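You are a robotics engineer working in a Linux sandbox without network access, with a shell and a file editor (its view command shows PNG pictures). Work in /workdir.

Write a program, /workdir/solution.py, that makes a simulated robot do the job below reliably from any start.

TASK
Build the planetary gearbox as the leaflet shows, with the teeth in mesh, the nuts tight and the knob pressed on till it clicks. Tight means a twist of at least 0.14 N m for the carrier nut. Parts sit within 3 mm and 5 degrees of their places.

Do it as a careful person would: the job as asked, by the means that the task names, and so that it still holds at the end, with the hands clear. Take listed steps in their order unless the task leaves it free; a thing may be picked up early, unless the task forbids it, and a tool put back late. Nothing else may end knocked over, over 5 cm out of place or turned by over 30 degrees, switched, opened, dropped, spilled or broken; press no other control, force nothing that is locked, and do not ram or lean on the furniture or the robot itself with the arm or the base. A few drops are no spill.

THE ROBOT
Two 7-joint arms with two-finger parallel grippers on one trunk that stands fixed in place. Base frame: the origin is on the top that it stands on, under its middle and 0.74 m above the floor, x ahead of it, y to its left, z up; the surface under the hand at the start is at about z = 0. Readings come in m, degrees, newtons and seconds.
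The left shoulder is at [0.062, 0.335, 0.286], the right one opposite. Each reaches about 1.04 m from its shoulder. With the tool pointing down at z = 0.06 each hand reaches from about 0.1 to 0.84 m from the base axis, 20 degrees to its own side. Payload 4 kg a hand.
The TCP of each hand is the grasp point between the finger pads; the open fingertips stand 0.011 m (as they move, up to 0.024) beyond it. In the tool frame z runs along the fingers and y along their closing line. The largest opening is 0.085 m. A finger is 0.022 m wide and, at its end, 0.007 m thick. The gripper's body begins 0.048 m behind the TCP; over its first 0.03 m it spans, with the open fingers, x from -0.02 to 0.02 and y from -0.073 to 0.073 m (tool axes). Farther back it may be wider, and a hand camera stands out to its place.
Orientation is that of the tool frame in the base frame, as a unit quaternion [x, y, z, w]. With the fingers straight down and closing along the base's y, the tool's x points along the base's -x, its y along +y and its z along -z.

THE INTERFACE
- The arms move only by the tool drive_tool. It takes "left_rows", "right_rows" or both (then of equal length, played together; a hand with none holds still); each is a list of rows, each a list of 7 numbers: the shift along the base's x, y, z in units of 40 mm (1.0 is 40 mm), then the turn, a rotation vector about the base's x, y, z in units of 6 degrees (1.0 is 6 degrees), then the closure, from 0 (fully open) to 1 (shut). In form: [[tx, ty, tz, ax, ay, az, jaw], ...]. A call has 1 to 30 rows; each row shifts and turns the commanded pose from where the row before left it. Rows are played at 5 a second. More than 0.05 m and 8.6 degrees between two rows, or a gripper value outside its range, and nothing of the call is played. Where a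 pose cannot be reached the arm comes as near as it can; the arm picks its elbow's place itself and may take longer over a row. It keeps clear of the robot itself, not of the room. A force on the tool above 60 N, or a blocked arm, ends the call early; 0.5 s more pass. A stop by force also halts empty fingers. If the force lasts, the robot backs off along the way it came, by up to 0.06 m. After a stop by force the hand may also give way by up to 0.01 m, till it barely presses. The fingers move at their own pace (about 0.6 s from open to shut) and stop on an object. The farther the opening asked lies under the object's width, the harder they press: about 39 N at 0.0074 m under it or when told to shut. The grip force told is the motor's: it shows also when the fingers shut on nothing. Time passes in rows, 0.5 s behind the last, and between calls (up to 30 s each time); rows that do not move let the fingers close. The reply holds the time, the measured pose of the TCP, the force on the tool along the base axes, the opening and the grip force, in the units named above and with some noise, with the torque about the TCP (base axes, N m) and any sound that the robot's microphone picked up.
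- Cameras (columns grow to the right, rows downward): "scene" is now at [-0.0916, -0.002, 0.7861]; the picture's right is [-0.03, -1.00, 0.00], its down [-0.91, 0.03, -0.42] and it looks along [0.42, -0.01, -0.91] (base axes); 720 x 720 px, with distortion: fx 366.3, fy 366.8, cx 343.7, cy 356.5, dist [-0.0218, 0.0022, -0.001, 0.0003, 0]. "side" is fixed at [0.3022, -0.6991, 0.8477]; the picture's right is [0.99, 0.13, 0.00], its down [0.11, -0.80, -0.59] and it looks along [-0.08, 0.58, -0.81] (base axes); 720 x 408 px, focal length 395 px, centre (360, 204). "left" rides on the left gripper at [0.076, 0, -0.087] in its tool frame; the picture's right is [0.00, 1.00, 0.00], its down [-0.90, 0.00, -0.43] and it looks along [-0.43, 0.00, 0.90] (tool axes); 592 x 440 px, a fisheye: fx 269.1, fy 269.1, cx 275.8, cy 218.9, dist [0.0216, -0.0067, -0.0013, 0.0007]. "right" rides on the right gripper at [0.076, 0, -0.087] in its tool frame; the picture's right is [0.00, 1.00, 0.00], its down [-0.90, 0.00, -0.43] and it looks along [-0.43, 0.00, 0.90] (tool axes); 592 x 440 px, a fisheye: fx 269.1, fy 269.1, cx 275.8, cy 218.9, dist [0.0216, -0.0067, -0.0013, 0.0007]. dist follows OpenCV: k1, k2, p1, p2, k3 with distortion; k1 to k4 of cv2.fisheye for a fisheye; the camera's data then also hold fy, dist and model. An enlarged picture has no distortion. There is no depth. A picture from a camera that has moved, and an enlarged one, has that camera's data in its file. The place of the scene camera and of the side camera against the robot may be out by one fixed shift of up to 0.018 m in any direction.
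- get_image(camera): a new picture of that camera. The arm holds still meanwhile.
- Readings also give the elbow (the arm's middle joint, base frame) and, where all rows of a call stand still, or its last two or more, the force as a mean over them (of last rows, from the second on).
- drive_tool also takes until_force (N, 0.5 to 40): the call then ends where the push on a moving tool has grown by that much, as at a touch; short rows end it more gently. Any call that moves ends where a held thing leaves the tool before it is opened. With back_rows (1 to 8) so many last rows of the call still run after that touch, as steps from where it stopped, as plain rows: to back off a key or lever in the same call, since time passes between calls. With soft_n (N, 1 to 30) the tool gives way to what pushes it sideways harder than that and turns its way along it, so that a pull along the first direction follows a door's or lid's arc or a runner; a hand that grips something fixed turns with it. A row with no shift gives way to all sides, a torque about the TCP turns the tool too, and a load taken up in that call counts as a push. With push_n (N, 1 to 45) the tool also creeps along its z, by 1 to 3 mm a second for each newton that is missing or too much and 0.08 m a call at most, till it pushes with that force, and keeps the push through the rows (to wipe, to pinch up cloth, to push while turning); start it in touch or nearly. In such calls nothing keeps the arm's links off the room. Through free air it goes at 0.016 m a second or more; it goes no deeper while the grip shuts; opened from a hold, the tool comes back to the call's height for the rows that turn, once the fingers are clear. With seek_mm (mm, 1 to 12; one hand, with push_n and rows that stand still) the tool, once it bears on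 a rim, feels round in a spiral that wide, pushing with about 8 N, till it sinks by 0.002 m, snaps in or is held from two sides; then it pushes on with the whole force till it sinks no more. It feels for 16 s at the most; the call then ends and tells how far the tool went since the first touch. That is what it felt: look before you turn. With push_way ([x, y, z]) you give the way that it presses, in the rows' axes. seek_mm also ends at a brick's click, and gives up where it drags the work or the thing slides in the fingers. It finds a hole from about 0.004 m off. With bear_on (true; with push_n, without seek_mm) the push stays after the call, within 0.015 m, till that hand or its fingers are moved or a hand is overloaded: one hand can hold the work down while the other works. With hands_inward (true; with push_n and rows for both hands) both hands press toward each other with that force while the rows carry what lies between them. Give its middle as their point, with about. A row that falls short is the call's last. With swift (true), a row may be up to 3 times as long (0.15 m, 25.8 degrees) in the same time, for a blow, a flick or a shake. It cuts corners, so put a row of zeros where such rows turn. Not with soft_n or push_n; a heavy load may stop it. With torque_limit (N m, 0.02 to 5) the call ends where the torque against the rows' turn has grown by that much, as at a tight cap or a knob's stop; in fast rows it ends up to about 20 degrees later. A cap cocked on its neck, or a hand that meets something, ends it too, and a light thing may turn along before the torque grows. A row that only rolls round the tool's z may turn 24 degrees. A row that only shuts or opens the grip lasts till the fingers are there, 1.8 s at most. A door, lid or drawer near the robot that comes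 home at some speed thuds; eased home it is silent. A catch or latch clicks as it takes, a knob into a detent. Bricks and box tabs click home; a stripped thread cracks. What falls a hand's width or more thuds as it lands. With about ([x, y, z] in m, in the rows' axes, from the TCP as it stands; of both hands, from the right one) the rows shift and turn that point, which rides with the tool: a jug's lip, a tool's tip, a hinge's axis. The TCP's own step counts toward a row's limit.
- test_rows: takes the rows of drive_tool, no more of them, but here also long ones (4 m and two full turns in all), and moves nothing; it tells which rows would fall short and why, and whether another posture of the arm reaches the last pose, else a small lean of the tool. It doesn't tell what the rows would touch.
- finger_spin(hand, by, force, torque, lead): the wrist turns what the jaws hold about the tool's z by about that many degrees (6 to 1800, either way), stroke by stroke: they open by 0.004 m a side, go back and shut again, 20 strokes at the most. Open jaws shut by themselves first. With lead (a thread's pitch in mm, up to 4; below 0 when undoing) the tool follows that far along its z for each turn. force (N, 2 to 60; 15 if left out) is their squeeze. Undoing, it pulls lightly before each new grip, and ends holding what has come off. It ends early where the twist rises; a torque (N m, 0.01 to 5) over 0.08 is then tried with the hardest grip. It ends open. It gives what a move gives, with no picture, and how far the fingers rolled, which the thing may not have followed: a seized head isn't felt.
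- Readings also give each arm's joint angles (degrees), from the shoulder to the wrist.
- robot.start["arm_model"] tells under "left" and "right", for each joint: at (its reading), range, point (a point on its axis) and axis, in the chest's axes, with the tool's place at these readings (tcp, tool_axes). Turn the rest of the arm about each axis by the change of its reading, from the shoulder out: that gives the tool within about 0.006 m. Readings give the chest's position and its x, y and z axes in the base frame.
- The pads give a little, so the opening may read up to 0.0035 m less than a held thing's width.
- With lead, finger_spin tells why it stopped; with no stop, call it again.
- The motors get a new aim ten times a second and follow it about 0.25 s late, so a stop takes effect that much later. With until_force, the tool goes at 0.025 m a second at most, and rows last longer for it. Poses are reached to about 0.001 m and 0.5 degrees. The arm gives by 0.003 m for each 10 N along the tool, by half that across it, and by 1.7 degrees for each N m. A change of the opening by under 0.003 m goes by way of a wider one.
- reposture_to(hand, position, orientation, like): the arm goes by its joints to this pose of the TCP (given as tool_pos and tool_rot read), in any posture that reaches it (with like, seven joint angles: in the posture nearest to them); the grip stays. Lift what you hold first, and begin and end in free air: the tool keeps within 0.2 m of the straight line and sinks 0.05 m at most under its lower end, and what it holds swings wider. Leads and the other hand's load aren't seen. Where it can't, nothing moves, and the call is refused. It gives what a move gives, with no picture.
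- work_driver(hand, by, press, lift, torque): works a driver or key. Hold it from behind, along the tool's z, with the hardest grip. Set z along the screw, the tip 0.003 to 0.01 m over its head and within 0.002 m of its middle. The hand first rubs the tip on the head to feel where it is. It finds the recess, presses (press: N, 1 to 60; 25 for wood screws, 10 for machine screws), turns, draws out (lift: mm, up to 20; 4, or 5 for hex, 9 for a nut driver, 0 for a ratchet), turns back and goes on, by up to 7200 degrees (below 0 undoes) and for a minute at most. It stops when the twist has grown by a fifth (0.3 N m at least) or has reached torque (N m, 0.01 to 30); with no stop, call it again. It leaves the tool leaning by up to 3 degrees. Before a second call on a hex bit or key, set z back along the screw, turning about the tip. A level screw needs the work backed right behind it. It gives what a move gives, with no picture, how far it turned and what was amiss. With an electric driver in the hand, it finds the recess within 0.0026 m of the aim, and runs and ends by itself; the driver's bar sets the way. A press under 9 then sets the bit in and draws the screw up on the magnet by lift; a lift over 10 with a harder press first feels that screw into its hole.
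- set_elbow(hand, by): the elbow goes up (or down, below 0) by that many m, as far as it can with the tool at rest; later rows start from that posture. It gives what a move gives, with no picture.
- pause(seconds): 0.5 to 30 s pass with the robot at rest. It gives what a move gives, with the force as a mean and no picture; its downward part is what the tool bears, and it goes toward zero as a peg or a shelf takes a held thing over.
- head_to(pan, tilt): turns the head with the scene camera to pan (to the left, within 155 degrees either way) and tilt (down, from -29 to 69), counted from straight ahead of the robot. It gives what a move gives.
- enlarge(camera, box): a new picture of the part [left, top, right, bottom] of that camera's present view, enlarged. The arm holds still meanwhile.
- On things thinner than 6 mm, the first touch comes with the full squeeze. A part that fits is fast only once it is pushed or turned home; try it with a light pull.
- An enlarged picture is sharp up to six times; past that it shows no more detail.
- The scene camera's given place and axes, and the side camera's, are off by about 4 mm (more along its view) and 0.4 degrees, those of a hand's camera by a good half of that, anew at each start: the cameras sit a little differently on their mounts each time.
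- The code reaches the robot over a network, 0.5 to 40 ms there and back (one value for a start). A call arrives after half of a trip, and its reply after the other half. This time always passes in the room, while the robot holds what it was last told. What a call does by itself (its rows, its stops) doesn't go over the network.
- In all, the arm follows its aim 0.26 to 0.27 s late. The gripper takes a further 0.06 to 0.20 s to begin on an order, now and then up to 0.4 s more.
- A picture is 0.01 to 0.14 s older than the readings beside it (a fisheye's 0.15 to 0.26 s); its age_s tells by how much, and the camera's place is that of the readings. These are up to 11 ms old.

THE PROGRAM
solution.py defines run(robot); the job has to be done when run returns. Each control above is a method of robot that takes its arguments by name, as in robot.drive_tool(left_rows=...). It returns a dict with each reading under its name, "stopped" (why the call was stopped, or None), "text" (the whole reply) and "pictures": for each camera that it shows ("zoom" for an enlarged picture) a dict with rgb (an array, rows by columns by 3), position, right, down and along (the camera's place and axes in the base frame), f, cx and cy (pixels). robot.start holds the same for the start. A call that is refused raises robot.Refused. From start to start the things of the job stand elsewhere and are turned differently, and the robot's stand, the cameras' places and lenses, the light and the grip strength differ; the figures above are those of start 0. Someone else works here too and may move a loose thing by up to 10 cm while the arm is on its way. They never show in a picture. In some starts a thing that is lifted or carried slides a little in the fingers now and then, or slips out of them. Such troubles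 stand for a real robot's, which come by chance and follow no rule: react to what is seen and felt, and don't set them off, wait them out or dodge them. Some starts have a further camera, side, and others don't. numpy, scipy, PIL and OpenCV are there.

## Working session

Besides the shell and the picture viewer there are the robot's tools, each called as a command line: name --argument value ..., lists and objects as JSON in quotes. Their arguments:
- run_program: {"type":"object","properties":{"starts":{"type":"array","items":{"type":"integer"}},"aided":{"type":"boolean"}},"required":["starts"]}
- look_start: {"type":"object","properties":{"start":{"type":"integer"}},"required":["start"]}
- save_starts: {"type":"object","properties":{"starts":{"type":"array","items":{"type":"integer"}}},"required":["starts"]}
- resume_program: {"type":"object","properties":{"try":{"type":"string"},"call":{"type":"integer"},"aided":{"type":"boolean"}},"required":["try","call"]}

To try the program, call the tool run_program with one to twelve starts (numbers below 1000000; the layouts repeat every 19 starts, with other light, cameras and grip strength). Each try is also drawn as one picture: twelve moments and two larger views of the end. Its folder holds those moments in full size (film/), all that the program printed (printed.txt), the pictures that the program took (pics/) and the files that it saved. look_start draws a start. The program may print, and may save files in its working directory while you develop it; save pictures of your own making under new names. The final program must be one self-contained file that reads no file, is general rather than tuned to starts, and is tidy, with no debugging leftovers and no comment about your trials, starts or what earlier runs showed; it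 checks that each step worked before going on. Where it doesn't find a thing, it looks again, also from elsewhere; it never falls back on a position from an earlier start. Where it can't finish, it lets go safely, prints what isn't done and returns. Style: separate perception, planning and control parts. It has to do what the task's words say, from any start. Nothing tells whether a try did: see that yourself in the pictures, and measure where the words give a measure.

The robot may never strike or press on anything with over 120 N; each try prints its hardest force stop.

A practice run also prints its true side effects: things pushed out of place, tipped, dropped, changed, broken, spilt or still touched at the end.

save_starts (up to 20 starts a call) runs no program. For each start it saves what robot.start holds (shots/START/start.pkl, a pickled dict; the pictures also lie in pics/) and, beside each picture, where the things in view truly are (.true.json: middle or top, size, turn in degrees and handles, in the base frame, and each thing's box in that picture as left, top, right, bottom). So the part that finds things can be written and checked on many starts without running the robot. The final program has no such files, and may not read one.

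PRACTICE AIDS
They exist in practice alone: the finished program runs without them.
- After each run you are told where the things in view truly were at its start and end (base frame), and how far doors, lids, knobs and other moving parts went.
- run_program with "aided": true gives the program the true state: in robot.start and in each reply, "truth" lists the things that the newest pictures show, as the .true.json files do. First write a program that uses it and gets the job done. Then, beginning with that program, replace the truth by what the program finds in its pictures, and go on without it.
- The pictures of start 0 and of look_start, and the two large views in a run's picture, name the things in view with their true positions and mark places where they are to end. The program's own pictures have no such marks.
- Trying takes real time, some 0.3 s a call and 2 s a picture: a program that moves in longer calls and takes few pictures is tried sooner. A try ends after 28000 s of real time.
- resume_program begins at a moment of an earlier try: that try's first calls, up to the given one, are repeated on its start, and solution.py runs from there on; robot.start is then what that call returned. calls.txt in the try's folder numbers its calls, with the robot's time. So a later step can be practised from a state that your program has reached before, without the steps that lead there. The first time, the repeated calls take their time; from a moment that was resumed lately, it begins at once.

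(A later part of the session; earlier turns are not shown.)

```bash
cd /workdir; sed -n 1,380p src/b_vision.py
```

```text
# ======================================================================
# Perception: cameras and colours
# ======================================================================

# Log ratios red/green and blue/green, less those of the table top.
HUES = {'table': (0, 0), 'grey': (0.15, 0.15), 'blue': (-0.2, 0.5), 'yellow': (0.27, -0.85),
        'orange': (0.68, -0.45), 'red': (1.08, 0.03), 'green': (-0.48, -0.26)}
LABELS = {name: k for k, name in enumerate([*HUES, 'dark', 'unseen'])}
GLARE = np.log(235)
CAMERA_MOUNT = np.array([75.8, 0, -86.7]) * MM
CAMERA_AXES = np.array([[0, 1, 0], [-0.9027, 0, -0.4302], [-0.4302, 0, 0.9027]]).T


def remap(image, pixels, outside=np.nan):
    """Samples a float image at pixels of any shape."""
    flat = pixels.reshape(-1, 2).astype(np.float32)
    grid = np.resize(flat, (len(flat) // 1000 + 1, 1000, 2))
    values = cv2.remap(image, grid, None, cv2.INTER_LINEAR, borderValue=[outside] * 4)
    return values.reshape(-1, *image.shape[2:])[:len(flat)].reshape(pixels.shape[:-1] + image.shape[2:])


def chroma(log):
    return np.stack([log[..., 0] - log[..., 1], log[..., 2] - log[..., 1]], -1)


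class Camera:
    """What has been learnt about a camera: its error on the mount and how it renders the table's colour."""

    def __init__(self):
        self.error = np.zeros(6)      # shift (m) and turn (rad) in its own axes
        self.shift = np.zeros(3)      # shift in the base frame
        self.table = None
        self.calibrated = False


class View:
    """A picture with its geometry."""

    def __init__(self, picture, camera):
        self.picture, self.camera = picture, camera
        u, _, vt = np.linalg.svd(np.array([picture['right'], picture['down'], picture['along']]).T)
        self.given_axes = u @ vt
        self.given_origin = np.array(picture['position'], float)

    def frame(self, error=None):
        error = self.camera.error if error is None else error
        origin = self.given_origin + self.given_axes @ error[:3] + self.camera.shift
        return origin, self.given_axes @ Rotation.from_rotvec(error[3:]).as_matrix()

    @property
    def origin(self):
        return self.frame()[0]

    def project(self, points, error=None):
        """Pixels of points; far outside the picture for those behind the camera."""
        origin, axes = self.frame(error)
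        local = (points - origin) @ axes
        depth = np.maximum(local[..., 2], 1e-6)
        x, y = local[..., 0] / depth, local[..., 1] / depth
        picture = self.picture
        if picture.get('model') == 'fisheye':
            k, r = picture['dist'], np.hypot(x, y) + 1e-12
            t = np.arctan(r)
            gain = np.where(t < 1.05, t * (1 + k[0] * t**2 + k[1] * t**4 + k[2] * t**6 + k[3] * t**8) / r, 100)
            x, y = x * gain, y * gain
        elif 'dist' in picture:
            k1, k2, p1, p2, k3 = picture['dist']
            s = np.minimum(x * x + y * y, 4)
            gain = 1 + k1 * s + k2 * s**2 + k3 * s**3
            x, y = x * gain + 2 * p1 * x * y + p2 * (s + 2 * x * x), y * gain + p1 * (s + 2 * y * y) + 2 * p2 * x * y
        pixels = np.stack([picture['cx'] + picture['f'] * x, picture['cy'] + picture.get('fy', picture['f']) * y], -1)
        return np.clip(pixels - 0.5, -1e4, 1e4)

    def sample(self, image, points, outside=np.nan):
        return remap(image, self.project(points), outside)

    def hidden(self, rays):
        """Which rays of a hand's camera end on its open fingers."""
        local = rays @ self.given_axes @ CAMERA_AXES.T
        tips = CAMERA_MOUNT + local * (0.012 - CAMERA_MOUNT[2]) / local[:, 2:]
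        return (tips[:, 0] < 0.014) & (abs(tips[:, 1]) > 0.038)

    def scale(self, point):
        """Pixels per m at a point."""
        return self.picture['f'] / np.linalg.norm(point - self.origin)

    @cached_property
    def log(self):
        return np.log(cv2.GaussianBlur(self.picture['rgb'].astype(np.float32), (0, 0), 0.6) + 8)

    @cached_property
    def bright(self):
        """The log brightness of the picture's light, plain areas."""
        return min(np.percentile(self.log.max(-1), 95), self.camera.table[1] + 0.2)

    def learn_table_colour(self, points):
        """Takes the commonest light colour at these points for the table's."""
        log = self.sample(self.log, points).reshape(-1, 3)
        log = log[log[:, 1] > 4.2]
        if len(log) < 300:
            raise Setback('the table is not in view')
        hue = chroma(log)
        alike = np.linalg.norm(hue[::len(hue) // 200, None] - hue, axis=-1) < 0.04
        self.camera.table = np.median(log[alike[alike.sum(1).argmax()]], 0)

    def labels(self, log, light):
        """The colour class of each log colour, where the bare table has this log brightness."""
        hue = chroma(log - self.camera.table)
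        shade = log.max(-1) - light
        nearest_hue = np.stack([np.linalg.norm(hue - h, axis=-1) for h in HUES.values()]).argmin(0)
        dull = (nearest_hue <= LABELS['grey']) | (shade < -1.5)
        cases = {'unseen': np.isnan(shade), 'grey': log.min(-1) > GLARE, 'dark': dull & (shade < -0.62)}
        return np.select(list(cases.values()), [LABELS[name] for name in cases], nearest_hue).astype(np.uint8)

    def mask(self, colour):
        """Where the picture has a colour, as a float image."""
        if colour == 'dark':
            return (self.log.max(-1) < self.bright - 0.55).astype(np.float32)
        way = np.subtract(HUES[colour], HUES['grey'])
        hue = chroma(self.log - self.camera.table) - HUES['grey']
        depth = hue @ way / np.linalg.norm(way)
        return ((depth > (0.42 if colour == 'green' else 0.28)) & (depth > 0.87 * np.linalg.norm(hue, axis=-1))).astype(np.float32)

    def likeness(self, part, near):
        """Where the picture looks like the coloured faces of a part near some point, from 0 to 1."""
        if part.colour != 'dark':
            return self.mask(part.colour)
        light = self.log.max(-1)
        dull = np.linalg.norm(chroma(self.log - self.camera.table) - HUES['grey'], axis=-1) < 0.25
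        if part is BEARING:
            seal = cv2.getStructuringElement(cv2.MORPH_ELLIPSE, (int(4.5 * MM * self.scale(near)) | 1,) * 2)
            return (dull & (cv2.morphologyEx(light, cv2.MORPH_BLACKHAT, seal) > 0.35)).astype(np.float32)
        return (dull * np.clip((self.bright - 0.2 - light) / 0.7, 0, 1)).astype(np.float32)


# ======================================================================
# Perception: the table from afar
# ======================================================================

CELL = 2.5 * MM
MAP = np.stack(np.meshgrid(np.arange(-0.5, 1.0, CELL), np.arange(-1.0, 1.0, CELL), [0.008], indexing='ij'), -1)[:, :, 0]
AHEAD = np.s_[240:380:2, 260:540:2]


def disc(radius, step=CELL):
    size = 2 * int(round(radius / step)) + 1
    return cv2.getStructuringElement(cv2.MORPH_ELLIPSE, (size, size))


def cell_of(point):
    index = np.round((np.asarray(point)[:2] - MAP[0, 0, :2]) / CELL).astype(int)
    return tuple(np.clip(index, 0, np.array(MAP.shape[:2]) - 1))


def hidden_by(spheres, origin):
    """The map cells that these spheres (x, y, z, radius) hide from a point."""
    rays = (MAP[::3, ::3] - origin).astype(np.float32)
    rays /= np.linalg.norm(rays, axis=-1, keepdims=True)
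    hidden = np.zeros(rays.shape[:2], bool)
    for centre, radius in zip((spheres[:, :3] - origin).astype(np.float32), spheres[:, 3]):
        distance = np.linalg.norm(centre)
        if distance > 1.2 * radius + 0.01:
            hidden |= rays @ centre > np.sqrt(distance**2 - radius**2)
    return cv2.resize(hidden.astype(np.uint8), MAP.shape[1::-1], interpolation=cv2.INTER_NEAREST) > 0


class Overview:
    """A picture laid out on the table's plane and sorted into colours."""

    def __init__(self, view, robot_spheres):
        self.view = view
        hidden = hidden_by(robot_spheres, view.origin)
        if view.camera.table is None:
            view.learn_table_colour(MAP[AHEAD][~hidden[AHEAD]])
        log = view.sample(view.log, MAP)
        tint = cv2.blur(np.nan_to_num(log) - view.camera.table.astype(np.float32), (3, 3))
        plain = (np.linalg.norm(chroma(tint), axis=-1) < 0.06) & (abs(tint[..., 1]) < 0.33) & ~hidden
        self.table = cv2.morphologyEx(plain.astype(np.uint8), cv2.MORPH_OPEN, disc(0.008)) > 0
        weight = cv2.blur(self.table.astype(np.float32), (41, 41))
        total = cv2.blur(np.where(self.table[..., None], log, 0).astype(np.float32), (41, 41))
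        bare = (total + 0.02 * view.camera.table) / (weight[..., None] + 0.02)
        self.labels = view.labels(log, bare[..., 1])
        self.contrast = abs(log - bare).max(-1) + 2 * np.linalg.norm(chroma(log - bare), axis=-1)
        self.masked = hidden | (self.labels == LABELS['unseen'])
        sharp = view.picture['f'] * view.origin[2] / ((MAP - view.origin)**2).sum(-1) > 1 / (5 * MM)
        self.clearance = sharp * CELL * cv2.distanceTransform((~self.masked).astype(np.uint8), cv2.DIST_L2, 5)

    def shows(self, thing, margin):
        """Whether the picture shows the table sharply for this far round a thing's middle."""
        return self.clearance[cell_of(thing.foot)] > margin

    def blobs(self, colour, allowed, gaps=CELL):
        """The patches of a colour, each as the map points in it."""
        mask = ((self.labels == LABELS[colour]) & allowed).astype(np.uint8)
        count, index, stats, _ = cv2.connectedComponentsWithStats(cv2.morphologyEx(mask, cv2.MORPH_CLOSE, disc(gaps)))
        for k in range(1, count):
            if stats[k, cv2.CC_STAT_AREA] * CELL**2 > (7 * MM)**2:
                yield MAP[index == k]

    def things(self, room):
        """What lies on the table where it can be seen well."""
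        free = room.open_table(MAP)
        found = []
        for part, least, most in ((RING, 0.09, 0.17), (SUN, 0.02, 0.08), (PLANET, 0.02, 0.08),
                                  (CARRIER, 0.04, 0.11), (KNOB, 0.018, 0.065)):
            for points in self.blobs(part.colour, free, 2 * CELL):
                centre = circle_centre(points) if part is RING else points.mean(0) * [1, 1, 0]
                if least < bounding_box(points)[1][0] < most and len(points) * CELL**2 > (15 * MM)**2:
                    lobes = (((points - centre) @ [1, 1j, 0])**3).sum()
                    found.append(Thing(part, centre, np.angle(lobes, deg=True) / 3 if part.period else 0.0))
        found += self.oblongs('base', (PLATE_HALF, PLATE_HALF), 'grey', free) + self.oblongs('rack', RACK_HALF, 'dark', free)
        bulk = np.vstack([thing.solids() for thing in found] + [NOTHING])
        found += [Thing(NUT, spot) for spot in self.specks(free) if (level_distance(bulk, spot) > bulk[:, 2] + 0.008).all()]
        for thing in found:
            thing.doubt = 0 if self.shows(thing, 0.025) else 1
        return [thing for thing in found if self.shows(thing, 0.01) and self.stands_alone(thing)]

    def specks(self, free):
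        """Places where something of a nut's size differs from the table round it."""
        inner, outer = disc(0.0075).astype(np.float32), disc(0.027) - np.pad(disc(0.017), 4).astype(np.float32)
        contrast = np.fmin(self.contrast, 0.8).astype(np.float32)
        shown = (~self.masked).astype(np.float32)
        round_about = cv2.filter2D(contrast * shown, -1, outer) / (cv2.filter2D(shown, -1, outer) + 1e-3)
        scores = cv2.filter2D(contrast, -1, inner / inner.sum()) - round_about
        dull = np.isin(self.labels, [LABELS[name] for name in ('table', 'grey', 'dark')]).astype(np.float32)
        peaks = (scores == cv2.dilate(scores, disc(0.015))) & (scores > 0.36) & (round_about < 0.3)
        peaks &= (cv2.blur(dull, (9, 9)) > 0.7) & ~self.masked
        return MAP[peaks & (cv2.erode(free.astype(np.uint8), disc(0.015)) > 0)] * [1, 1, 0]

    def oblongs(self, kind, half, colour, free):
        """The thing with this outline, if the picture has its colour inside of it and the table outside."""
        shown = free & ~self.masked
        table = self.labels == LABELS['table']
        image = cv2.blur((((self.labels == LABELS[colour]) * 1.0 - table) * shown).astype(np.float32), (3, 3))
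        points, normals = outline(*half, 12)
        probes = np.vstack([points - 0.005 * normals, points + 0.005 * normals])
        weights = np.repeat([1, -1], len(points)) / len(points)

        def best_of(centres, yaws):
            scores = np.array([remap(image, (centres[:, None] + probes @ spin(UP, yaw).T - MAP[0, 0])[..., 1::-1] / CELL, 0) @ weights
                               for yaw in yaws])
            turn, place = np.unravel_index(scores.argmax(), scores.shape)
            return scores.max(), centres[place], yaws[turn]

        centres = MAP[::2, ::2][cv2.blur((shown & ~table).astype(np.float32), (9, 9))[::2, ::2] > 0.8] * [1, 1, 0]
        if not len(centres):
            return []
        _, centre, yaw = best_of(centres, np.arange(0, 90 if half[0] == half[1] else 180, 4.0))
        nearby = lattice(range(-5, 6), range(-5, 6), [0]) * MM
        score, centre, yaw = best_of(centre + nearby, yaw + np.arange(-4, 4.1, 0.5))
        return [Thing(kind, centre, yaw)] if score > 1.15 else []

    def stands_alone(self, thing):
        """Whether the table shows round a part, as it doesn't round one that is printed or built in."""
        if not isinstance(thing.kind, Part):
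            return True
        cells = [cell_of(thing.foot + (thing.kind.radius + 0.017) * unit(a)) for a in range(0, 360, 15)]
        shown = [self.labels[cell] == LABELS['table'] for cell in cells if not self.masked[cell]]
        return sum(shown) > 0.3 * len(shown)


def outline(half_length, half_breadth, count):
    """Points on the sides of a rectangle, so many on each, and the outward normals there."""
    normals = np.repeat(unit(np.arange(4) * 90.0), count, 0)
    points = normals + np.cross(UP, normals) * np.tile(np.linspace(-0.92, 0.92, count), 4)[:, None]
    return points * [half_length, half_breadth, 0], normals


def bounding_box(points):
    """Middle, (length, breadth) and heading of the least rectangle round some points."""
    (x, y), (a, b), angle = cv2.minAreaRect(points[:, :2].astype(np.float32))
    return np.array([x, y, 0]), (max(a, b) + CELL, min(a, b) + CELL), angle if a >= b else angle + 90


def circle_centre(points):
    terms = np.column_stack([2 * points[:, :2], np.ones(len(points))])
    return np.append(np.linalg.lstsq(terms, (points[:, :2]**2).sum(1), rcond=None)[0][:2], 0)


def camera_shift(origin, seen, known):
    """The shift of a camera that takes the places it has seen to the known ones."""
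    pairs = [(a.foot, b.foot) for a in seen for b in known
             if a.kind == b.kind and level_distance(a.foot, b.foot) < 0.035]
    if not pairs:
        return np.zeros(3)
    a, b = np.array(pairs).transpose(1, 0, 2)

    def misfit(shift):
        moved = origin + shift + (a - origin) * (origin[2] + shift[2]) / origin[2]
        return np.concatenate([(moved - b)[:, :2].ravel() / 0.003, shift / 0.015])

    return least_squares(misfit, np.zeros(3), loss='soft_l1').x


def read_room(overviews, shoulders):
    """The table's edges and the leaflet's foot, from where the table's colour shows."""
    table = np.any([overview.table for overview in overviews], 0).astype(np.uint8)
    _, index, stats, _ = cv2.connectedComponentsWithStats(table)
    table = index == 1 + stats[1:, cv2.CC_STAT_AREA].argmax()
    centre, _, yaw = bounding_box(MAP[table])
    ahead = unit(nearest(yaw + 90, heading_of(centre), 180))
    across = np.cross(UP, ahead)
    edges = [(normal, (MAP[table] @ normal).max() + CELL) for normal in (ahead, -ahead, across, -across)]
    walls = []
    for normal, limit in edges:
        beyond = (abs(MAP @ normal - limit - 0.03) < 0.01) & (level_distance(MAP, centre) < 0.7)
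        labels = np.concatenate([overview.labels[beyond & ~overview.masked] for overview in overviews])
        if (limit - shoulders @ normal).min() > 0.13 and np.sum(labels == LABELS['dark']) <= 0.2 * len(labels):
            walls.append((normal, limit))
    feet = []
    for place in np.arange(-edges[3][1] + 0.05, edges[2][1] - 0.05, 0.005):
        line = place * across + (edges[0][1] - np.arange(0.15, 0.36, CELL))[:, None] * ahead
        shows = [table[cell_of(point)] for point in line]
        if any(shows) and not shows[0]:
            feet.append(line[shows.index(True)] + 0.004 * ahead)
    return Room(edges, walls, longest_line(np.array(feet), heading_of(ahead)) if len(feet) > 30 else None)


def longest_line(points, heading):
    """Middle, normal and half length of the line, about square to a heading, that most of the points lie on."""
    normals = unit(heading + np.arange(-20, 20.1, 0.5))
    depths = normals @ points.T
    near = abs(depths[:, :, None] - depths[:, None]) < 0.005
    turn, through = np.unravel_index(near.sum(-1).argmax(), depths.shape)
    normal, along = normals[turn], np.cross(UP, normals[turn])
    first, last = np.sort(points[near[turn, through]] @ along)[[0, -1]]
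    return normal * depths[turn, through] + along * (first + last) / 2, normal, (last - first) / 2


# ======================================================================
# Perception: parts and base close up
# ======================================================================

def on_circles(rows, count):
    """Points on level circles, and the outward normals there."""
    normals = np.tile(unit(np.arange(count) * 360 / count), (len(rows), 1))
    rows = np.repeat(rows, count, 0)
    return rows[:, [0, 1, 3]] + normals * rows[:, 2:3], normals


class Matcher:
    """Scores places of a model by the edges and colours that a picture has there."""

    def __init__(self, view, near, blur):
        self.view = view
        scale = view.scale(near)
        self.sigma = max(blur * scale, 0.7)
        smooth = cv2.GaussianBlur(view.log, (0, 0), self.sigma)
        gx, gy = (cv2.Sobel(smooth, cv2.CV_32F, *order, scale=self.sigma / 8) for order in ((1, 0), (0, 1)))
        xx, yy, xy = (gx * gx).sum(-1), (gy * gy).sum(-1), (gx * gy).sum(-1)
        self.edges = np.stack([xx - yy, 2 * xy], -1) / (xx + yy + 0.035**2)[..., None]

    def agreement(self, points, tangents, shifts=0.0):
        """How well the picture's edges run along the tangents, on average over each set of shifted points."""
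        middle = points + np.mean(shifts, 0) if np.ndim(shifts) else points
        run = self.view.project(middle + tangents * MM) - self.view.project(middle)
        angle = 2 * np.arctan2(run[..., 0], -run[..., 1])
        found = self.view.sample(self.edges, points + shifts, 0)
        return np.maximum(found[..., 0] * np.cos(angle) + found[..., 1] * np.sin(angle), 0).mean(-1)

    def edge_score(self, points, normals, shifts):
        """For each shift, how well the picture's edges run along level ones with these normals."""
        return self.agreement(points, np.cross(UP, normals), shifts[:, None])

    def part_score(self, thing, shifts, mask):
        (rims, normals), (paint, _) = on_circles(thing.kind.rims, 24), on_circles(thing.kind.paint, 12)
        painted = self.view.sample(mask, thing.place(paint) + shifts[:, None], 0).mean(1)
        scores = painted.copy()
        worth = painted >= 0.6 * painted.max()
        scores[worth] += 2 * self.edge_score(thing.place(rims), thing.place(normals) - thing.foot, shifts[worth])
        return scores


def find_edges(view, image, points, normals, span, falling=False):
    """Looks along each normal for the clearest edge. Gives its pixel, the normal in pixels per m, and its strength."""
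    steps = np.linspace(-span, span, 33)
    profile = view.sample(image, points[:, None] + steps[:, None] * normals[:, None])
    slope = gaussian_filter1d(profile, 1.3, axis=1, order=1, mode='nearest')
```

```bash
cd /workdir; sed -n 380,720p src/b_vision.py
```

```text
    slope = gaussian_filter1d(profile, 1.3, axis=1, order=1, mode='nearest')
    strength = np.nan_to_num(-slope if falling else np.linalg.norm(slope, axis=-1))
    k = (strength * (1 - 0.5 * (steps / span)**2))[:, 1:-1].argmax(1) + 1
    a, b, c = (strength[np.arange(len(k)), k + d] for d in (-1, 0, 1))
    offset = steps[k] + (steps[1] - steps[0]) * np.clip(0.5 * (a - c) / np.minimum(a - 2 * b + c, -1e-9), -1, 1)
    run = view.project(points + np.cross(UP, normals) * MM) - view.project(points)
    across = run[:, ::-1] * [1, -1] / (np.linalg.norm(run, axis=1, keepdims=True) + 1e-9)
    return view.project(points + offset[:, None] * normals), across / view.scale(points.mean(0)), b * (b >= np.maximum(a, c))


def refine_part(view, thing, slack, hinge):
    """Fits a part's rims to the picture. Gives the part and the share of the rims that found their edge.

    slack holds how far it may lie from the guess: along z (m), and turned about the hinge and across it (degrees).
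    """
    points, normals = on_circles(thing.kind.rims, 60)
    top = UP * thing.kind.rims[0, 3]
    priors = np.array([0.01, 0.01, slack[0], slack[1], slack[2], 10 if thing.kind.period else 0.001])

    def posed(x):
        x = x * priors
        lean = Rotation.from_rotvec(x[3] * hinge + x[4] * np.cross(UP, hinge), degrees=True).as_matrix() @ thing.lean
        return Thing(thing.kind, thing.foot + x[:3] + (thing.lean - lean) @ top, thing.yaw + x[5], True, lean)

    x = np.zeros(6)
    wide = 2.5 if thing.kind is RING else 1
    for span in np.array([1.1, 0.8, 0.6]) * MM * wide:
        now = posed(x)
        pixels, across, strength = find_edges(view, view.log, now.place(points), now.place(normals) - now.foot, span)
        seen = strength > 0.12 * span / MM / 16

        def misfit(x):
            return ((view.project(posed(x).place(points)) - pixels) * across).sum(1)[seen] / (0.15 * MM * wide)

        def robust(x):
            e = misfit(x)
            return np.concatenate([0.4 * np.sign(e) * np.sqrt(np.log1p(e * e)), x])

        x = least_squares(robust, x, diff_step=1e-4, x_scale=0.1, max_nfev=25).x
    return posed(x), (abs(misfit(x)) < 1.5).sum() / len(points)


def locate_part(view, guess, span, heights=(0,), slack=(0.3 * MM, 0.1, 0.1), hinge=unit(0), turn=0):
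    """Searches for a part within span of the guess, at these heights over it and turned by up to turn.

    Gives None if the part isn't there.
    """
    part = guess.kind
    step = (1.2 if part in (RING, CARRIER) else 0.8) * MM
    matcher, mask = Matcher(view, guess.foot, 0.45 * step), view.mask(part.colour)
    line = np.arange(-int(span / step), int(span / step) + 1) * step
    best, best_score = None, -1
    for height in heights:
        shifts = lattice(line, line, [height])
        for yaw in guess.yaw + np.arange(-turn, turn + 1, 2):
            scores = matcher.part_score(Thing(part, guess.foot, yaw, lean=guess.lean), shifts, mask)
            if scores.max() > best_score:
                best, best_score = Thing(part, guess.foot + shifts[scores.argmax()], yaw, lean=guess.lean), scores.max()
    thing, support = refine_part(view, best, slack, hinge)
    painted = view.sample(mask, thing.place(on_circles(part.paint, 24)[0]), 0).mean()
    return thing if support > 0.25 and painted > 0.5 else None


def locate_on_seat(view, seat, base):
    """The part that sits on a seat or is stuck above it, or None."""
    seated = Thing(seat.part, seat.foot(base, seat.height), base.yaw, True)
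    for heights in ([0], np.arange(0, seat.entry - seat.height + 3 * MM, 2 * MM)):
        thing = locate_part(view, seated, 0.003, heights=heights)
        if thing:
            ray = thing.foot + thing.kind.rims[0, 3] * UP - view.origin
            thing.foot = thing.foot + ray * ((seated.foot - thing.foot)[:2] @ ray[:2]) / (ray[:2] @ ray[:2])
            if seat.holds(thing, base):
                break
    return thing


def greyness(view):
    """An image that is 1 on bare metal, 0 on the table and undefined on other colours."""
    log = cv2.GaussianBlur(view.log, (0, 0), 0.8) - view.camera.table.astype(np.float32)
    grey = np.array(HUES['grey'], np.float32)
    hue = chroma(log)
    share = hue @ grey / (grey @ grey)
    other = (np.linalg.norm(hue - np.clip(share, -0.5, 1.3)[..., None] * grey, axis=-1) > 0.2) | (log.max(-1) < -1.5)
    return np.select([view.log.min(-1) > GLARE, other], [1, np.nan], np.clip(share, 0, 1)).astype(np.float32)


def locate_base(views, guess, spans=(4, 2, 1.5), calibrate=False):
    """Fits the outline of the base's plate, and with calibrate the camera's error too. None if it isn't there."""
    points, normals = outline(PLATE_HALF, PLATE_HALF, 50)
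    points += (PLATE_TOP - PLATE_BEVEL) * UP
    camera = views[0].camera
    images = [greyness(view) for view in views]
    priors = np.array([0.03, 0.03, 10] + [0.003] * 3 + [0.007] * 3)
    start = camera.error

    def posed(x):
        x = x * priors[:len(x)]
        return Thing('base', guess.foot + [x[0], x[1], 0], guess.yaw + x[2], True), start + x[3:] if calibrate else start

    x = np.zeros(9 if calibrate else 3)
    for span in np.array(spans) * MM:
        base, camera.error = posed(x)
        border, outward = base.place(points), base.place(normals) - base.foot
        edges = []
        for view, image in zip(views, images):
            pixels, across, strength = find_edges(view, image, border, outward, span, falling=True)
            edges.append((view, pixels, across, strength > min(0.2 * span / MM / 16, 0.08)))

        def misfit(x):
            base, error = posed(x)
            return np.concatenate([((view.project(base.place(points), error) - pixels) * across).sum(1)[seen]
                                   for view, pixels, across, seen in edges])

        def robust(x):
            e = misfit(x) / (span / 6)
            return np.concatenate([0.4 * np.sign(e) * np.sqrt(np.log1p(e * e)), x])

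        x = least_squares(robust, x, diff_step=1e-4, x_scale=0.1, max_nfev=30).x
    sides = np.concatenate([np.flatnonzero(seen) // 50 for *_, seen in edges])[abs(misfit(x)) < 0.5 * MM]
    fitted = min(np.sum(sides % 2 == 0), np.sum(sides % 2 == 1)) >= 12 * len(views)
    base, camera.error = posed(x) if fitted else (None, start)
    return base


def turn_to_pins(views, base):
    """The base, turned by the quarter turns that put its pins where the pictures have them."""
    points, normals = on_circles(circles(*around(36, 5.9, 15), *around(36, 1.6, 60)), 24)
    matchers = [Matcher(view, base.foot, 0.4 * MM) for view in views]
    turned = [Thing('base', base.foot, base.yaw + 90 * k, True) for k in range(4)]
    return max(turned, key=lambda b: sum(m.edge_score(b.place(points), b.place(normals) - b.foot, np.zeros((1, 3)))[0]
                                         for m in matchers))


# ======================================================================
# Perception: parts that may lie in any way
# ======================================================================

def cast(part, feet, axes, origin, rays):
    """For each pose of a part and each ray: how far off it meets the part, and whether that has its colour there."""
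    rays, axis = rays.astype(np.float32), axes[:, :, 2].astype(np.float32)
    climb = axis @ rays.T + 1e-6
    spread = 1 - climb**2 + 1e-5
    depth, coloured = np.full(climb.shape, np.inf, np.float32), np.zeros(climb.shape, bool)
    for tube in part.tubes:
        start = ((origin - feet) / MM - axes[:, :, :2] @ tube.at).astype(np.float32)
        height = (start * axis).sum(1, keepdims=True)
        closest = (height * climb - start @ rays.T) / spread
        miss = (start**2).sum(1, keepdims=True) - height**2 - closest**2 * spread
        ends = (tube.bottom - height) / climb, (tube.top - height) / climb
        along = np.clip(closest, np.minimum(*ends), np.maximum(*ends))
        meets = (miss + (along - closest)**2 * spread < tube.radius**2) & (along < depth)
        if tube.bore:
            meets &= miss + np.maximum((ends[0] - closest)**2, (ends[1] - closest)**2) * spread > tube.bore**2
        depth, coloured = np.where(meets, along, depth), np.where(meets, tube.coloured, coloured)
    return depth * MM, coloured


class Silhouette:
    """A part's colour round a place in a picture, less what the known things hide or account for."""

    def __init__(self, view, part, middle, reach, known, count=40):
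        self.view, self.part, self.middle, self.origin = view, part, middle, view.origin
        self.distance = np.linalg.norm(middle - self.origin)
        self.step = 2 * reach / (count - 1)
        self.frame = leaning((middle - self.origin) / self.distance)
        line = np.linspace(-reach, reach, count)
        rays = np.stack(np.meshgrid(line, line, [self.distance]), -1).reshape(-1, 3) @ self.frame.T
        self.rays = rays / np.linalg.norm(rays, axis=1, keepdims=True)
        mask = cv2.GaussianBlur(view.likeness(part, middle), (0, 0), 0.35 * self.step * view.scale(middle))
        colour = view.sample(mask, self.origin + rays)
        ignored = np.isnan(colour) | view.hidden(self.rays)
        for thing in known:
            if thing.kind == 'rack' and part is NUT:
                floor = (self.origin + self.rays * (0.003 - self.origin[2]) / self.rays[:, 2:] - thing.foot) @ thing.axes
                ignored |= (abs(floor[:, :2]) < np.add(RACK_HALF, 0.006)).all(1) & (colour > 0.3)
            elif isinstance(thing.kind, Part) and level_distance(thing.foot, middle) < thing.kind.radius + 2 * reach:
                shifts = np.vstack([np.zeros(3), 1.5 * MM * unit(np.arange(0, 360, 60))])
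                depth, _ = cast(thing.kind, thing.foot + shifts, np.tile(thing.axes, (7, 1, 1)), self.origin, self.rays)
                ignored |= np.isfinite(depth).any(0) if thing.kind.colour == part.colour else depth[0] < self.distance - 0.008
        self.weight = (~ignored).astype(np.float32)
        self.colour = np.where(ignored, 0, colour).astype(np.float32)

    @cached_property
    def matcher(self):
        return Matcher(self.view, self.middle, 0.035 * self.part.radius)

    def overlap(self, feet, axes):
        """For each pose, the area that model and picture share and that which either covers."""
        coloured = cast(self.part, feet, axes, self.origin, self.rays)[1].astype(np.float32)
        shared = coloured @ self.colour
        return np.array([shared, coloured @ self.weight + self.colour.sum() - shared])

    def rim_score(self, feet, axes):
        """For each pose, how well the rims on the end that faces the camera show, and how far it faces the camera."""
        facing = axes[:, :, 2] @ -self.frame[:, 2]
        scores = np.zeros(len(feet))
        for rims, shown in ((self.part.rims, facing > 0), (self.part.under, facing < 0)):
            if len(rims) and shown.any():
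                points, normals = on_circles(rims, 16)
                turns = axes[shown].transpose(0, 2, 1)
                scores[shown] = self.matcher.agreement(feet[shown, None] + points @ turns, np.cross(UP, normals) @ turns)
        return scores, np.clip(2.5 * abs(facing) - 0.25, 0, 1)

    def fullness(self, points):
        """How much of the colour lies within the part's radius of each point."""
        count = round(np.sqrt(len(self.rays)))
        local = (points - self.origin) @ self.frame
        cells = local[..., :2] * self.distance / local[..., 2:] / self.step + (count - 1) / 2
        kernel = cv2.getStructuringElement(cv2.MORPH_ELLIPSE, (int(1.9 * self.part.radius / self.step) | 1,) * 2)
        return remap(cv2.filter2D(self.colour.reshape(count, count), -1, kernel / kernel.sum(), borderType=cv2.BORDER_CONSTANT), cells, 0)


def fit_pose(silhouettes, part, middle, lean):
    """Searches for the pose that agrees best with the pictures, from about this place and lean. Gives its score too."""
    random = np.random.default_rng(0)
    middles = np.tile(middle, (400, 1))
    turns = Rotation.from_euler('zyz', random.uniform([0, lean, 0], [360, lean, 360], (400, 3)), degrees=True)
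    for spread in np.geomspace(1, 0.04, 14):
        middles = middles + random.normal(size=middles.shape) * spread * (0.002 + 0.1 * part.radius)
        turns = Rotation.from_rotvec(random.normal(size=middles.shape) * spread * 15, degrees=True) * turns
        axes = turns.as_matrix()
        middles[:, 2] = np.maximum(middles[:, 2], part.drop(axes[:, 2, 2]) - MM)
        feet = middles - part.middle * axes[:, :, 2]
        shared, covered = sum(silhouette.overlap(feet, axes) for silhouette in silhouettes)
        rims, shown = np.stack([silhouette.rim_score(feet, axes) for silhouette in silhouettes], 1)
        scores = shared / (covered + 1) + 0.4 * ((rims * shown).sum(0) + 0.4) / (shown.sum(0) + 0.8)
        best = np.tile(np.argsort(-scores)[:20], 8)
        middles, turns = middles[best], turns[best]
    return settled(Thing.posed(part, feet[best[0]], axes[best[0]])), scores.max()


def locate_stray(views, part, place, span, known):
    """The likeliest pose, within span of a place, of a part that is none of the known things, and its score."""
    line = np.arange(-span, span + MM, 2.5 * MM)
    points = lattice(place[0] + line, place[1] + line, np.arange(5, 66, 3) * MM)
    reach = 1.5 * (span + part.radius) + 0.02
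    fullness = sum(np.sqrt(Silhouette(view, part, over(place, 0.02), reach, known, int(reach / 0.7 / MM)).fullness(points) + 1e-3)
                   for view in views)
    leans = (0, 60, 120, 180) if len(part.under) else (0, 30) if part.offset else (0, 40, 80)
    fits, least = [], 0.65 * fullness.max()
    while len(fits) < 6 * len(leans) and fullness.max() > least:
        middle = points[fullness.argmax()]
        fullness[level_distance(points, middle) < 1.1 * part.radius] = 0
        silhouettes = [Silhouette(view, part, middle, 1.5 * part.radius, known) for view in views]
        fits += [fit_pose(silhouettes, part, middle, lean) for lean in leans]
    return max(fits, key=lambda fit: fit[1], default=(None, 0))


def settled(thing):
    """A fitted part with the upper face for its top, if both are alike, and standing flat if it does within the fit's error."""
    part = thing.kind
    middle, axis = thing.place(part.middle * UP), thing.lean[:, 2]
    axis = -axis if axis[2] < 0 and not len(part.under) else axis
    axis = UP if axis[2] > np.cos(max(2 * MM / part.radius, 0.04)) else axis
    foot = middle - part.middle * axis
    for floor in (0, PLATE_TOP) if axis is UP else ():
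        foot[2] = floor if -2 * MM < foot[2] - floor < 1.5 * MM else foot[2]
    return Thing(part, foot, thing.yaw, True, leaning(axis))


# ======================================================================
# Perception: what is known of the table
# ======================================================================

class Scene:
    """The room, the base with what is built on it, and the things that lie about."""

    def __init__(self):
        self.room = Room()
        self.base = self.rack = None
        self.loose, self.built = [], []
        self.surveyed = False         # what turns up after that may have fallen

    def things(self):
        things = [thing for thing in (self.base, self.rack, *self.loose) if thing and thing.doubt < 2]
        return things + [Thing(seat.part, seat.foot(self.base, seat.height), self.base.yaw, True) for seat in self.built]

    def solids(self, but=None):
        return np.vstack([thing.solids() for thing in self.things() if thing is not but] + [NOTHING])

    def lying(self, part, unsure=False):
        return [thing for thing in self.loose if thing.kind is part and thing.doubt < 2 and thing.unsure == unsure]

    def lacks(self, part):
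        """Whether fewer of a part are known than the kit has."""
        return len(self.lying(part)) + sum(seat.part is part for seat in self.built) < part.count

    def add(self, thing):
        """Notes a part that has been measured, in place of what was supposed to lie there."""
        self.loose = [other for other in self.loose if level_distance(other.footing, thing.footing) > 0.016
                      or other.exact and not other.unsure and other.doubt < 2] + [thing]

    def update(self, overview):
        seen = overview.things(self.room)
        for thing in seen:
            if thing.kind == 'base' and not (self.base and level_distance(self.base.foot, thing.foot) < 0.02):
                thing.yaw = nearest(thing.yaw, self.base.yaw, 90) if self.base else thing.yaw
                self.base = thing
            elif thing.kind == 'rack' and not (self.rack and level_distance(self.rack.foot, thing.foot) < 0.018):
                self.move_rack(thing)
        taken = np.vstack([thing.solids() for thing in (self.base, self.rack, *self.lying(BEARING)) if thing] + [NOTHING])
        new = [thing for thing in seen if isinstance(thing.kind, Part) and (level_distance(taken, thing.foot) > taken[:, 2] + 0.004).all()]
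        gone = []
        for thing in self.loose:
            near = [other for other in new if other.kind is thing.kind and level_distance(other.foot, thing.footing) < 0.018]
            if near:
                new.remove(near[0])
                thing.doubt -= thing.doubt > near[0].doubt
            elif thing.kind is not BEARING and not thing.tipped and thing.foot[2] < 0.005:
                gone += [thing] * bool(overview.shows(thing, thing.kind.radius + 0.02))
        for thing in gone:
            thing.doubt += 1 + any(other.kind is thing.kind for other in new)
        if self.surveyed and self.lacks(BEARING):
            new += [Thing(BEARING, speck.foot) for speck in new if speck.kind is NUT]
        for thing in new:
            thing.unsure = self.surveyed
        self.loose = [thing for thing in self.loose if thing.doubt < 3] + new

    def move_rack(self, rack):
        """Notes the rack's place, and that of the bearings on it."""
        pegs = np.array([(k * RACK_PITCH, 0, PEG_TOP) for k in range(-2, 3)])
        if self.rack:
            rack.yaw = nearest(rack.yaw, self.rack.yaw, 180)
            for thing in [thing for thing in self.loose if thing.kind is BEARING]:
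                distances = np.linalg.norm(self.rack.place(pegs) - thing.foot, axis=1)
                if distances.min() < 0.02:
                    thing.foot, thing.exact, thing.unsure, thing.doubt = rack.place(pegs)[distances.argmin()], False, False, 0
        else:
            self.loose += [Thing(BEARING, foot) for foot in rack.place(pegs)]
        self.rack = rack
```

```bash
cd /workdir/dev; cat t_rough.py; cat ld.py; cat trace.py; cat inject.py; cat t_plan.py; cat build.sh
```

```text
import sys, time; sys.path.insert(0, '/workdir/dev')
from t_plan import *
def mkthing(t):
    kinds = {p.name: p for p in PARTS}; return t and Thing(kinds.get(t[0], t[0]), t[1].copy(), t[2], True, t[3])
def desc(s): return f"{s.side[0]} f{s.facing % 360:.0f} t{s.tilt:.0f} w{s.width * 1000:.0f}+{s.play * 1000:.0f} risk{s.risk:.1f} c{s.cost:.1f}" + (f" drag{np.round(s.drag[:2] * 1000)}" if s.drag is not None else '')
def case(f):
    d = pickle.load(open(f, 'rb')); n = int(f.split('start')[1].split('/')[0]) % 19
    sc, arms, pl = world(n); known = [mkthing(k) for k in d['known']]
    sc.base = next(k for k in known if k.kind == 'base'); sc.loose = [k for k in known if isinstance(k.kind, Part)]
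    thing = mkthing(d['found']); sc.loose.append(thing); return sc, pl, thing
if __name__ == '__main__':
    for f in sys.argv[1:]:
        sc, pl, thing = case(f); t = time.time(); g = pl.rough_grasps(thing); t1 = time.time(); nd = pl.nudges(thing)
        print(f[8:], 'lean', round(float(np.degrees(np.arccos(thing.lean[2, 2])))), len(g), [desc(s) for s in g[:2]], f'{t1 - t:.1f}s', 'NUDGE', [desc(s) for s in nd[:1]], f'{time.time() - t1:.1f}s')
import pickle, sys, glob
exec(open('/workdir/dev/sol.py').read())
np.set_printoptions(suppress=True, linewidth=200, precision=2)
KINDS = {p.name: p for p in PARTS}
def mkview(v, cam=None):
    pic, err, tab = v
    pic = dict(pic); pic['rgb'] = cv2.imdecode(pic['rgb'], 1)
    if cam is None:
        cam = Camera(); cam.error = err.copy(); cam.table = tab
    return View(pic, cam)
def mkthing(t):
    return t and Thing(KINDS.get(t[0], t[0]), t[1].copy(), t[2], True, t[3])
def load(f): return pickle.load(open(f, 'rb'))
def samples(pattern='/workdir/runs/022_*/arg_*.pkl'):
    for f in sorted(glob.glob(pattern)):
        if f.endswith('base.pkl'): continue
        v, g, span, k, x, *tr = load(f)
        yield f, mkview(v), mkthing(g), span, k, mkthing(x), (tr or [None])[0]


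# ---- development trace
import pickle, time, os, traceback, builtins
np.set_printoptions(suppress=True, linewidth=200)
_LOG = open('log.txt', 'w'); _S = {'n': 0, 'pic': 0, 't': 0, 'truth': None}
def _log(*a): builtins.print(*a, file=_LOG, flush=True)
def print(*a): builtins.print(f"[{_S['t']:.0f}]", *a); _log('PRINT', *a)
def _mm(v, d=1): return np.round(np.asarray(v, float) * 1000, d).tolist()
def _nm(k): return k if isinstance(k, str) else k.name
_call0 = Link.call
def _call(self, control, **a):
    try: r = _call0(self, control, **a)
    except Setback as e: _log('  REFUSED', control, str(e)[:400]); raise
    _S['n'] += 1; _S['t'] = r.get('t', _S['t'])
    if r.get('truth'): _S['truth'] = r['truth']
    if control in ('get_image', 'enlarge'): _S['pic'] += 1; _log(f"  #{_S['n']} {control} {a}"); return r
    if control == 'pause': return r
    side = a.get('hand') or ('left' if 'left_rows' in a else 'right'); g = lambda k: r.get(side + '_' + k)
    rows = np.array(a.get(side + '_rows', [[0] * 7])); what = {k: v for k, v in a.items() if k in ('until_force', 'by', 'torque', 'push_n')}
    extra = [l[:150] for l in r['text'].split('\n') if l and not l.startswith(('left', 'right', 'chest', 'head', 't:', 'truth'))]
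    _log(f"  #{_S['n']} t{r['t']} {control[:6]} {side[0]} n{len(rows)} d{_mm(rows[:, :3].sum(0) * .04)} r{np.round(rows[:, 5].sum() * 6, 1)} {what or ''} p{_mm(g('tool_pos'))} w{g('grip_width') * 1000:.1f} F{g('mean force') or g('contact_force')}",
         f"q{np.round(g('joint angles')).astype(int).tolist()}" if control != 'drive_tool' else '', *extra)
    return r
Link.call = _call
def _draw(view, curves, name):
    im = view.picture['rgb'][..., ::-1].copy()
    for pts, col in curves:
        for u in view.project(pts):
            if abs(u).max() < 3000: cv2.circle(im, (int(round(u[0] * 8)), int(round(u[1] * 8))), 8, col, -1, cv2.LINE_AA, 3)
    cv2.imwrite(f"fit_{_S['n']:04d}_{name}.jpg", im, [cv2.IMWRITE_JPEG_QUALITY, 80])
def _keep(name, *a):
    pickle.dump(a, open(f"arg_{_S['n']:04d}_{name}.pkl", 'wb'))
def _th(t): return t and (_nm(t.kind), t.foot, t.yaw, t.lean)
def _vw(v): return ({k: (cv2.imencode('.png', x)[1] if k == 'rgb' else x) for k, x in v.picture.items()}, v.camera.error.copy(), v.camera.table)
def _things():
    t = _S['truth'] or []
    return t['things'] if isinstance(t, dict) else t
def _true(name, foot):
    tr = [t for t in _things() if name in t.get('name', '').split()[-1 if name in ('carrier', 'nut') else 0:][:2] and 'centre' in t and not (name == 'planet' and 'carrier' in t['name'])]
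    return min(tr, key=lambda t: np.linalg.norm(np.array(t['centre']) - foot)) if tr else None
_part0 = locate_part
def locate_part(view, guess, span, **k):
    t = time.process_time(); x = _part0(view, guess, span, **k); name = _nm(guess.kind).split()[0]
    _log(f"  FIT {name} span {span} guess {_mm(guess.foot)} ->", x and (_mm(x.foot - guess.foot, 2), 'yaw', round(float(x.yaw - guess.yaw), 1), 'lean', np.round(Rotation.from_matrix(x.lean).as_rotvec(degrees=True), 1).tolist()), _S.pop('support', ''), f'{time.process_time() - t:.1f}s')
    _S['fit'] = tr = _true(name, guess.foot)
    if tr: _log('    TRUE', _mm(np.array(tr['centre'][:2]) - guess.foot[:2], 1), 'z', _mm(np.array(tr['foot_top_z']) - guess.foot[2], 1), 'tilt', tr['tilt'], 'yaw', tr['yaw'])
    pts = on_circles(guess.kind.rims, 24)[0]
    _draw(view, [(x.place(pts), (255, 255, 0))] if x else [(guess.place(pts), (0, 0, 255))], name + ('' if x else '_FAIL'))
    _keep(name, _vw(view), _th(guess), span, {a: b for a, b in k.items() if a != 'shun'}, _th(x), _S['fit'])
    return x
_ref0 = refine_part
def refine_part(*a, **k):
    x = _ref0(*a, **k); _S['support'] = round(float(x[1]), 2); return x
_base0 = locate_base
def locate_base(views, guess, *a, **k):
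    before = [_vw(v) for v in views]; x = _base0(views, guess, *a, **k)
    _log(f"  BASE {len(views)} {a}", x and (_mm(x.foot[:2], 2), round(float(x.yaw), 2), 'moved', _mm((x.foot - guess.foot)[:2], 2), round(float(x.yaw - guess.yaw), 2)), ('cam', _mm(views[0].camera.error, 2)) if k.get('calibrate') else '')
    if not x or k.get('calibrate'):
        _draw(views[-1], [((x or guess).place(outline(.076, .076, 20)[0] + .0126 * UP), (255, 255, 0))], 'base' + ('' if x else '_FAIL')); _keep('base', before, _th(guess), a, k, _th(x))
    return x
_ov0 = Overview.__init__
def _ov(self, view, spheres):
    _ov0(self, view, spheres); pickle.dump((_vw(view), view.camera.shift.copy(), spheres), open(f"ov_{_S['n']:04d}.pkl", 'wb'))
Overview.__init__ = _ov
def _wrap(cls, name, before=None, after=None):
    f = getattr(cls, name)
    def g(self, *a, **k):
        if before: _log(before(self, *a, **k))
        x = f(self, *a, **k)
        if after: _log(after(self, x, *a))
        return x
    setattr(cls, name, g)
def _st(s): return f"{s.side} f{s.facing:.0f} t{s.tilt:.0f} s{s.sign} c{s.cost:.1f}" + (f" lean{s.lean:.0f}" if s.rough else '') + (' tight' if s.play < .01 else '')
_wrap(Job, 'build', before=lambda j, seat: f"== {seat.name} t{_S['t']}", after=lambda j, x, seat: f"== DONE {seat.name}")
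_wrap(Job, 'hover', before=lambda j, s, foot, *a: f" hover {s.part.name} {_st(s)} at {_mm(foot, 0)}")
def _scene(s, x, o):
    line = ' '.join(f"{_nm(t.kind)[:3]}({t.foot[0] * 1000:.0f},{t.foot[1] * 1000:.0f})" + '?' * t.doubt + '~' * t.unsure for t in [s.base, s.rack] + s.loose if t)
    same = line == _S.get('scene'); _S['scene'] = line
    pickle.dump(vars(s.room), open('room.pkl', 'wb'))
    return '  SCENE ' + ('=' if same else line)
_wrap(Scene, 'update', after=_scene)
_run0 = run
def run(robot):
    t = time.time()
    try: _run0(robot)
    except Exception: _log(traceback.format_exc()); raise
    builtins.print('wall', round(time.time() - t), 'cpu', round(time.process_time()), 'MB', __import__('resource').getrusage(0).ru_maxrss >> 10)
_wrap(Job, 'feel_height', after=lambda j, x, arm, seat: f"  TOUCH {seat.name} {1000 * (x - seat.height):.1f}")

_stray0 = locate_stray
def locate_stray(views, part, place, span, known):
    t = time.process_time(); x, score = _stray0(views, part, place, span, known); name = part.name.split()[0]
    mid = x and x.place(part.middle * UP); tr = _true(name, mid if x else place)
    _log(f"  STRAY {name} span {span} at {_mm(place[:2], 0)} score {score:.2f}", x and (_mm(mid, 0), 'tilt', round(float(np.degrees(np.arccos(min(x.lean[2, 2], 1))))), 'footz', _mm(x.footing[2])),
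         'TRUE', tr and (_mm(tr['centre'], 0), tr['tilt'], _mm(tr['foot_top_z'][0])), f'cpu {time.process_time() - t:.0f}')
    pickle.dump(dict(views=[_vw(v) for v in views], part=part.name, where='', place=place, span=span, true=tr, known=[_th(k) for k in known], all=_things(), found=_th(x), score=score), open(f"stray_{_S['n']:04d}_{name}.pkl", 'wb'))
    return x, score

# ---- injected drops
_INJ = dict(p=0.35, most=6, parts=None, due=None, count=0, job=None, busy=False)
_irng = np.random.default_rng(int(time.time() * 1e6) % 2**32 + os.getpid())
_take0 = Job.take
def _take(self, arm, thing, grasp):
    _INJ['job'] = self; _INJ['due'] = None
    if _INJ['count'] < _INJ['most'] and not grasp.rough and _irng.random() < _INJ['p'] and (not _INJ['parts'] or grasp.part in _INJ['parts']):
        _INJ['due'] = str(_irng.choice(['lift', 'travel', 'late', 'seat'], p=_INJ.get('w', [.15, .35, .35, .15])))
    return _take0(self, arm, thing, grasp)
Job.take = _take
def _drop(arm):
    job = _INJ['job']; g = job.grasp; kind, _INJ['due'] = _INJ['due'], None; _INJ['count'] += 1
    before = arm.opening; arm.set_opening(g.width + .005); arm.link.call('pause', seconds=1); arm.set_opening(before)
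    arm.link.call('get_image', camera=arm.side); tr = _true(g.part.name.split()[0], arm.position * [1, 1, 0])
    print('INJECT', kind, g.part.name, 'base', _mm((arm.position - job.scene.base.foot)[:2], 0), 'now', tr and (_mm(np.array(tr['centre']) - job.scene.base.foot, 0), tr['tilt']))
    arm.rest_aim(); raise Setback('injected')
def _due(arm, *kinds):
    job = _INJ['job']; return _INJ['due'] in kinds and job.grasp and job.grasp.side == arm.side
_posture0 = Arm.take_posture
def _posture(self, posture):
    if _due(self, 'travel'):
        _posture0(self, self.posture + (posture - self.posture) * _irng.uniform(.1, 1)); _drop(self)
    if _due(self, 'late'):
        qs = chain(self.posture, posture, 40); d = level_distance(self.kinematics.forward(qs)[0], _INJ['job'].scene.base.foot)
        if (d < .09).any(): _posture0(self, qs[_irng.choice(np.flatnonzero(d < .09))]); _drop(self)
    return _posture0(self, posture)
Arm.take_posture = _posture
_rise0 = Arm.rise
def _rise(self, height, pace=0.015):
    if _due(self, 'lift') and pace > .01:
        _rise0(self, self.position[2] + (height - self.position[2]) * _irng.uniform(.1, 1)); _drop(self)
    return _rise0(self, height, pace)
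Arm.rise = _rise
_insert0 = Job.insert
def _insert(self, arm, seat, hold):
    if _due(arm, 'seat'): _drop(arm)
    return _insert0(self, arm, seat, hold)
Job.insert = _insert
from t_survey import *
class FA:
    def __init__(s, side, K, q): s.side, s.kinematics, s.posture, s.parked = side, K, np.array(q), False
def world(n):
    r=pickle.load(open(f'/workdir/shots/{n}/start.pkl','rb')); K,S=spheres(r['arm_model'],r); T=truth_of(n)
    sc=Scene(); sc.room=read_room([Overview(View(r['pictures'][c],Camera()),S) for c in ('scene','left','right')],np.array([k.foot for k in K.values()]))
    for t in T:
        k=NAMES[t['name']]; f=np.array([*t['centre'][:2],t['foot_top_z'][0]])
        if k=='base': sc.base=Thing(k,f,t['yaw']+90,True)
        else: sc.loose.append(Thing(k,f,t['yaw']+90))
    b=sc.lying(BEARING); sc.rack=Thing('rack',np.mean([x.foot for x in b],0)*[1,1,0],b[0].yaw-90)
    arms={s:FA(s,K[s],r[s+'_joint angles']) for s in K}
    return sc,arms,Planner(arms,sc)
def dry(n, verbose=True):
    sc,arms,pl=world(n); tot=[0]; out=[]
    def travel(arm,goal,extra):
        r=next(pl.routes(arm.side,goal,extra),None)
        if r is None: out.append('NOROUTE'); arm.posture=goal; return
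        if len(r)>1: out.append(f'v{len(r)-1}')
        for q in r: tot[0]+=.7+abs(q-arm.posture).max()/20; arm.posture=q
        arm.parked=False
    def park(arm):
        if not arm.parked: travel(arm,pl.parking(arm.side),finger_spheres(.085)); arm.parked=True
    def hover(st,foot,load):
        arm=arms[st.side]; park(pl.other(st.side)); q,ok=arm.kinematics.solve(st.position(over(foot,HOVER))[None],st.axes[None]); assert ok[0]
        e=finger_spheres(st.width); travel(arm,q[0],np.vstack([e,st.load()]) if load else e)
    for a in arms.values(): park(a)
    t=time.time()
    for seat in LEAFLET:
        for k in range(3):
            try: thing,g,awk=pl.fetch(sc.lying(seat.part),seat)
            except Setback as e: out.append(f'FAIL {seat.name} {[np.round(t.foot[:2],2) for t in sc.lying(seat.part)]}'); g=None; break
            out.append(f"| {seat.part.name[:3]} {g.side[0]}{g.cost:.0f}"+(f" t{g.tilt} @{thing.foot[0]:.2f},{thing.foot[1]:.2f}" if awk else '')); hover(g,thing.foot,False); sc.loose.remove(thing)
            if not awk: break
            c,foot,st=pl.spots(g,thing,seat)[0]; hover(st,foot,True); sc.loose.append(Thing(seat.part,foot,st.facing-90*st.sign,True)); out.append(f'->{foot[0]:.2f},{foot[1]:.2f}')
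        if g is None: continue
        st=pl.insertions(g.side,seat,(g.sign,))[0]
        if st.cost>3: out.append(f'i{st.cost:.0f}')
        hover(st,seat.foot(sc.base,0),True); sc.built.append(seat)
    print(n,' '.join(out),f'travel {tot[0]:.0f}s cpu {time.time()-t:.0f}s',flush=True)
if __name__=='__main__':
    for n in map(int,sys.argv[1:]): dry(n)
#!/bin/bash
# build.sh [extra files]: the clean program, or with development tails
cd /workdir; cat src/a_kit.py src/b_vision.py src/c_plan.py src/d_control.py $(ls src/e_job.py 2>/dev/null) > dev/sol.py; cat dev/sol.py "$@" > solution.py
```

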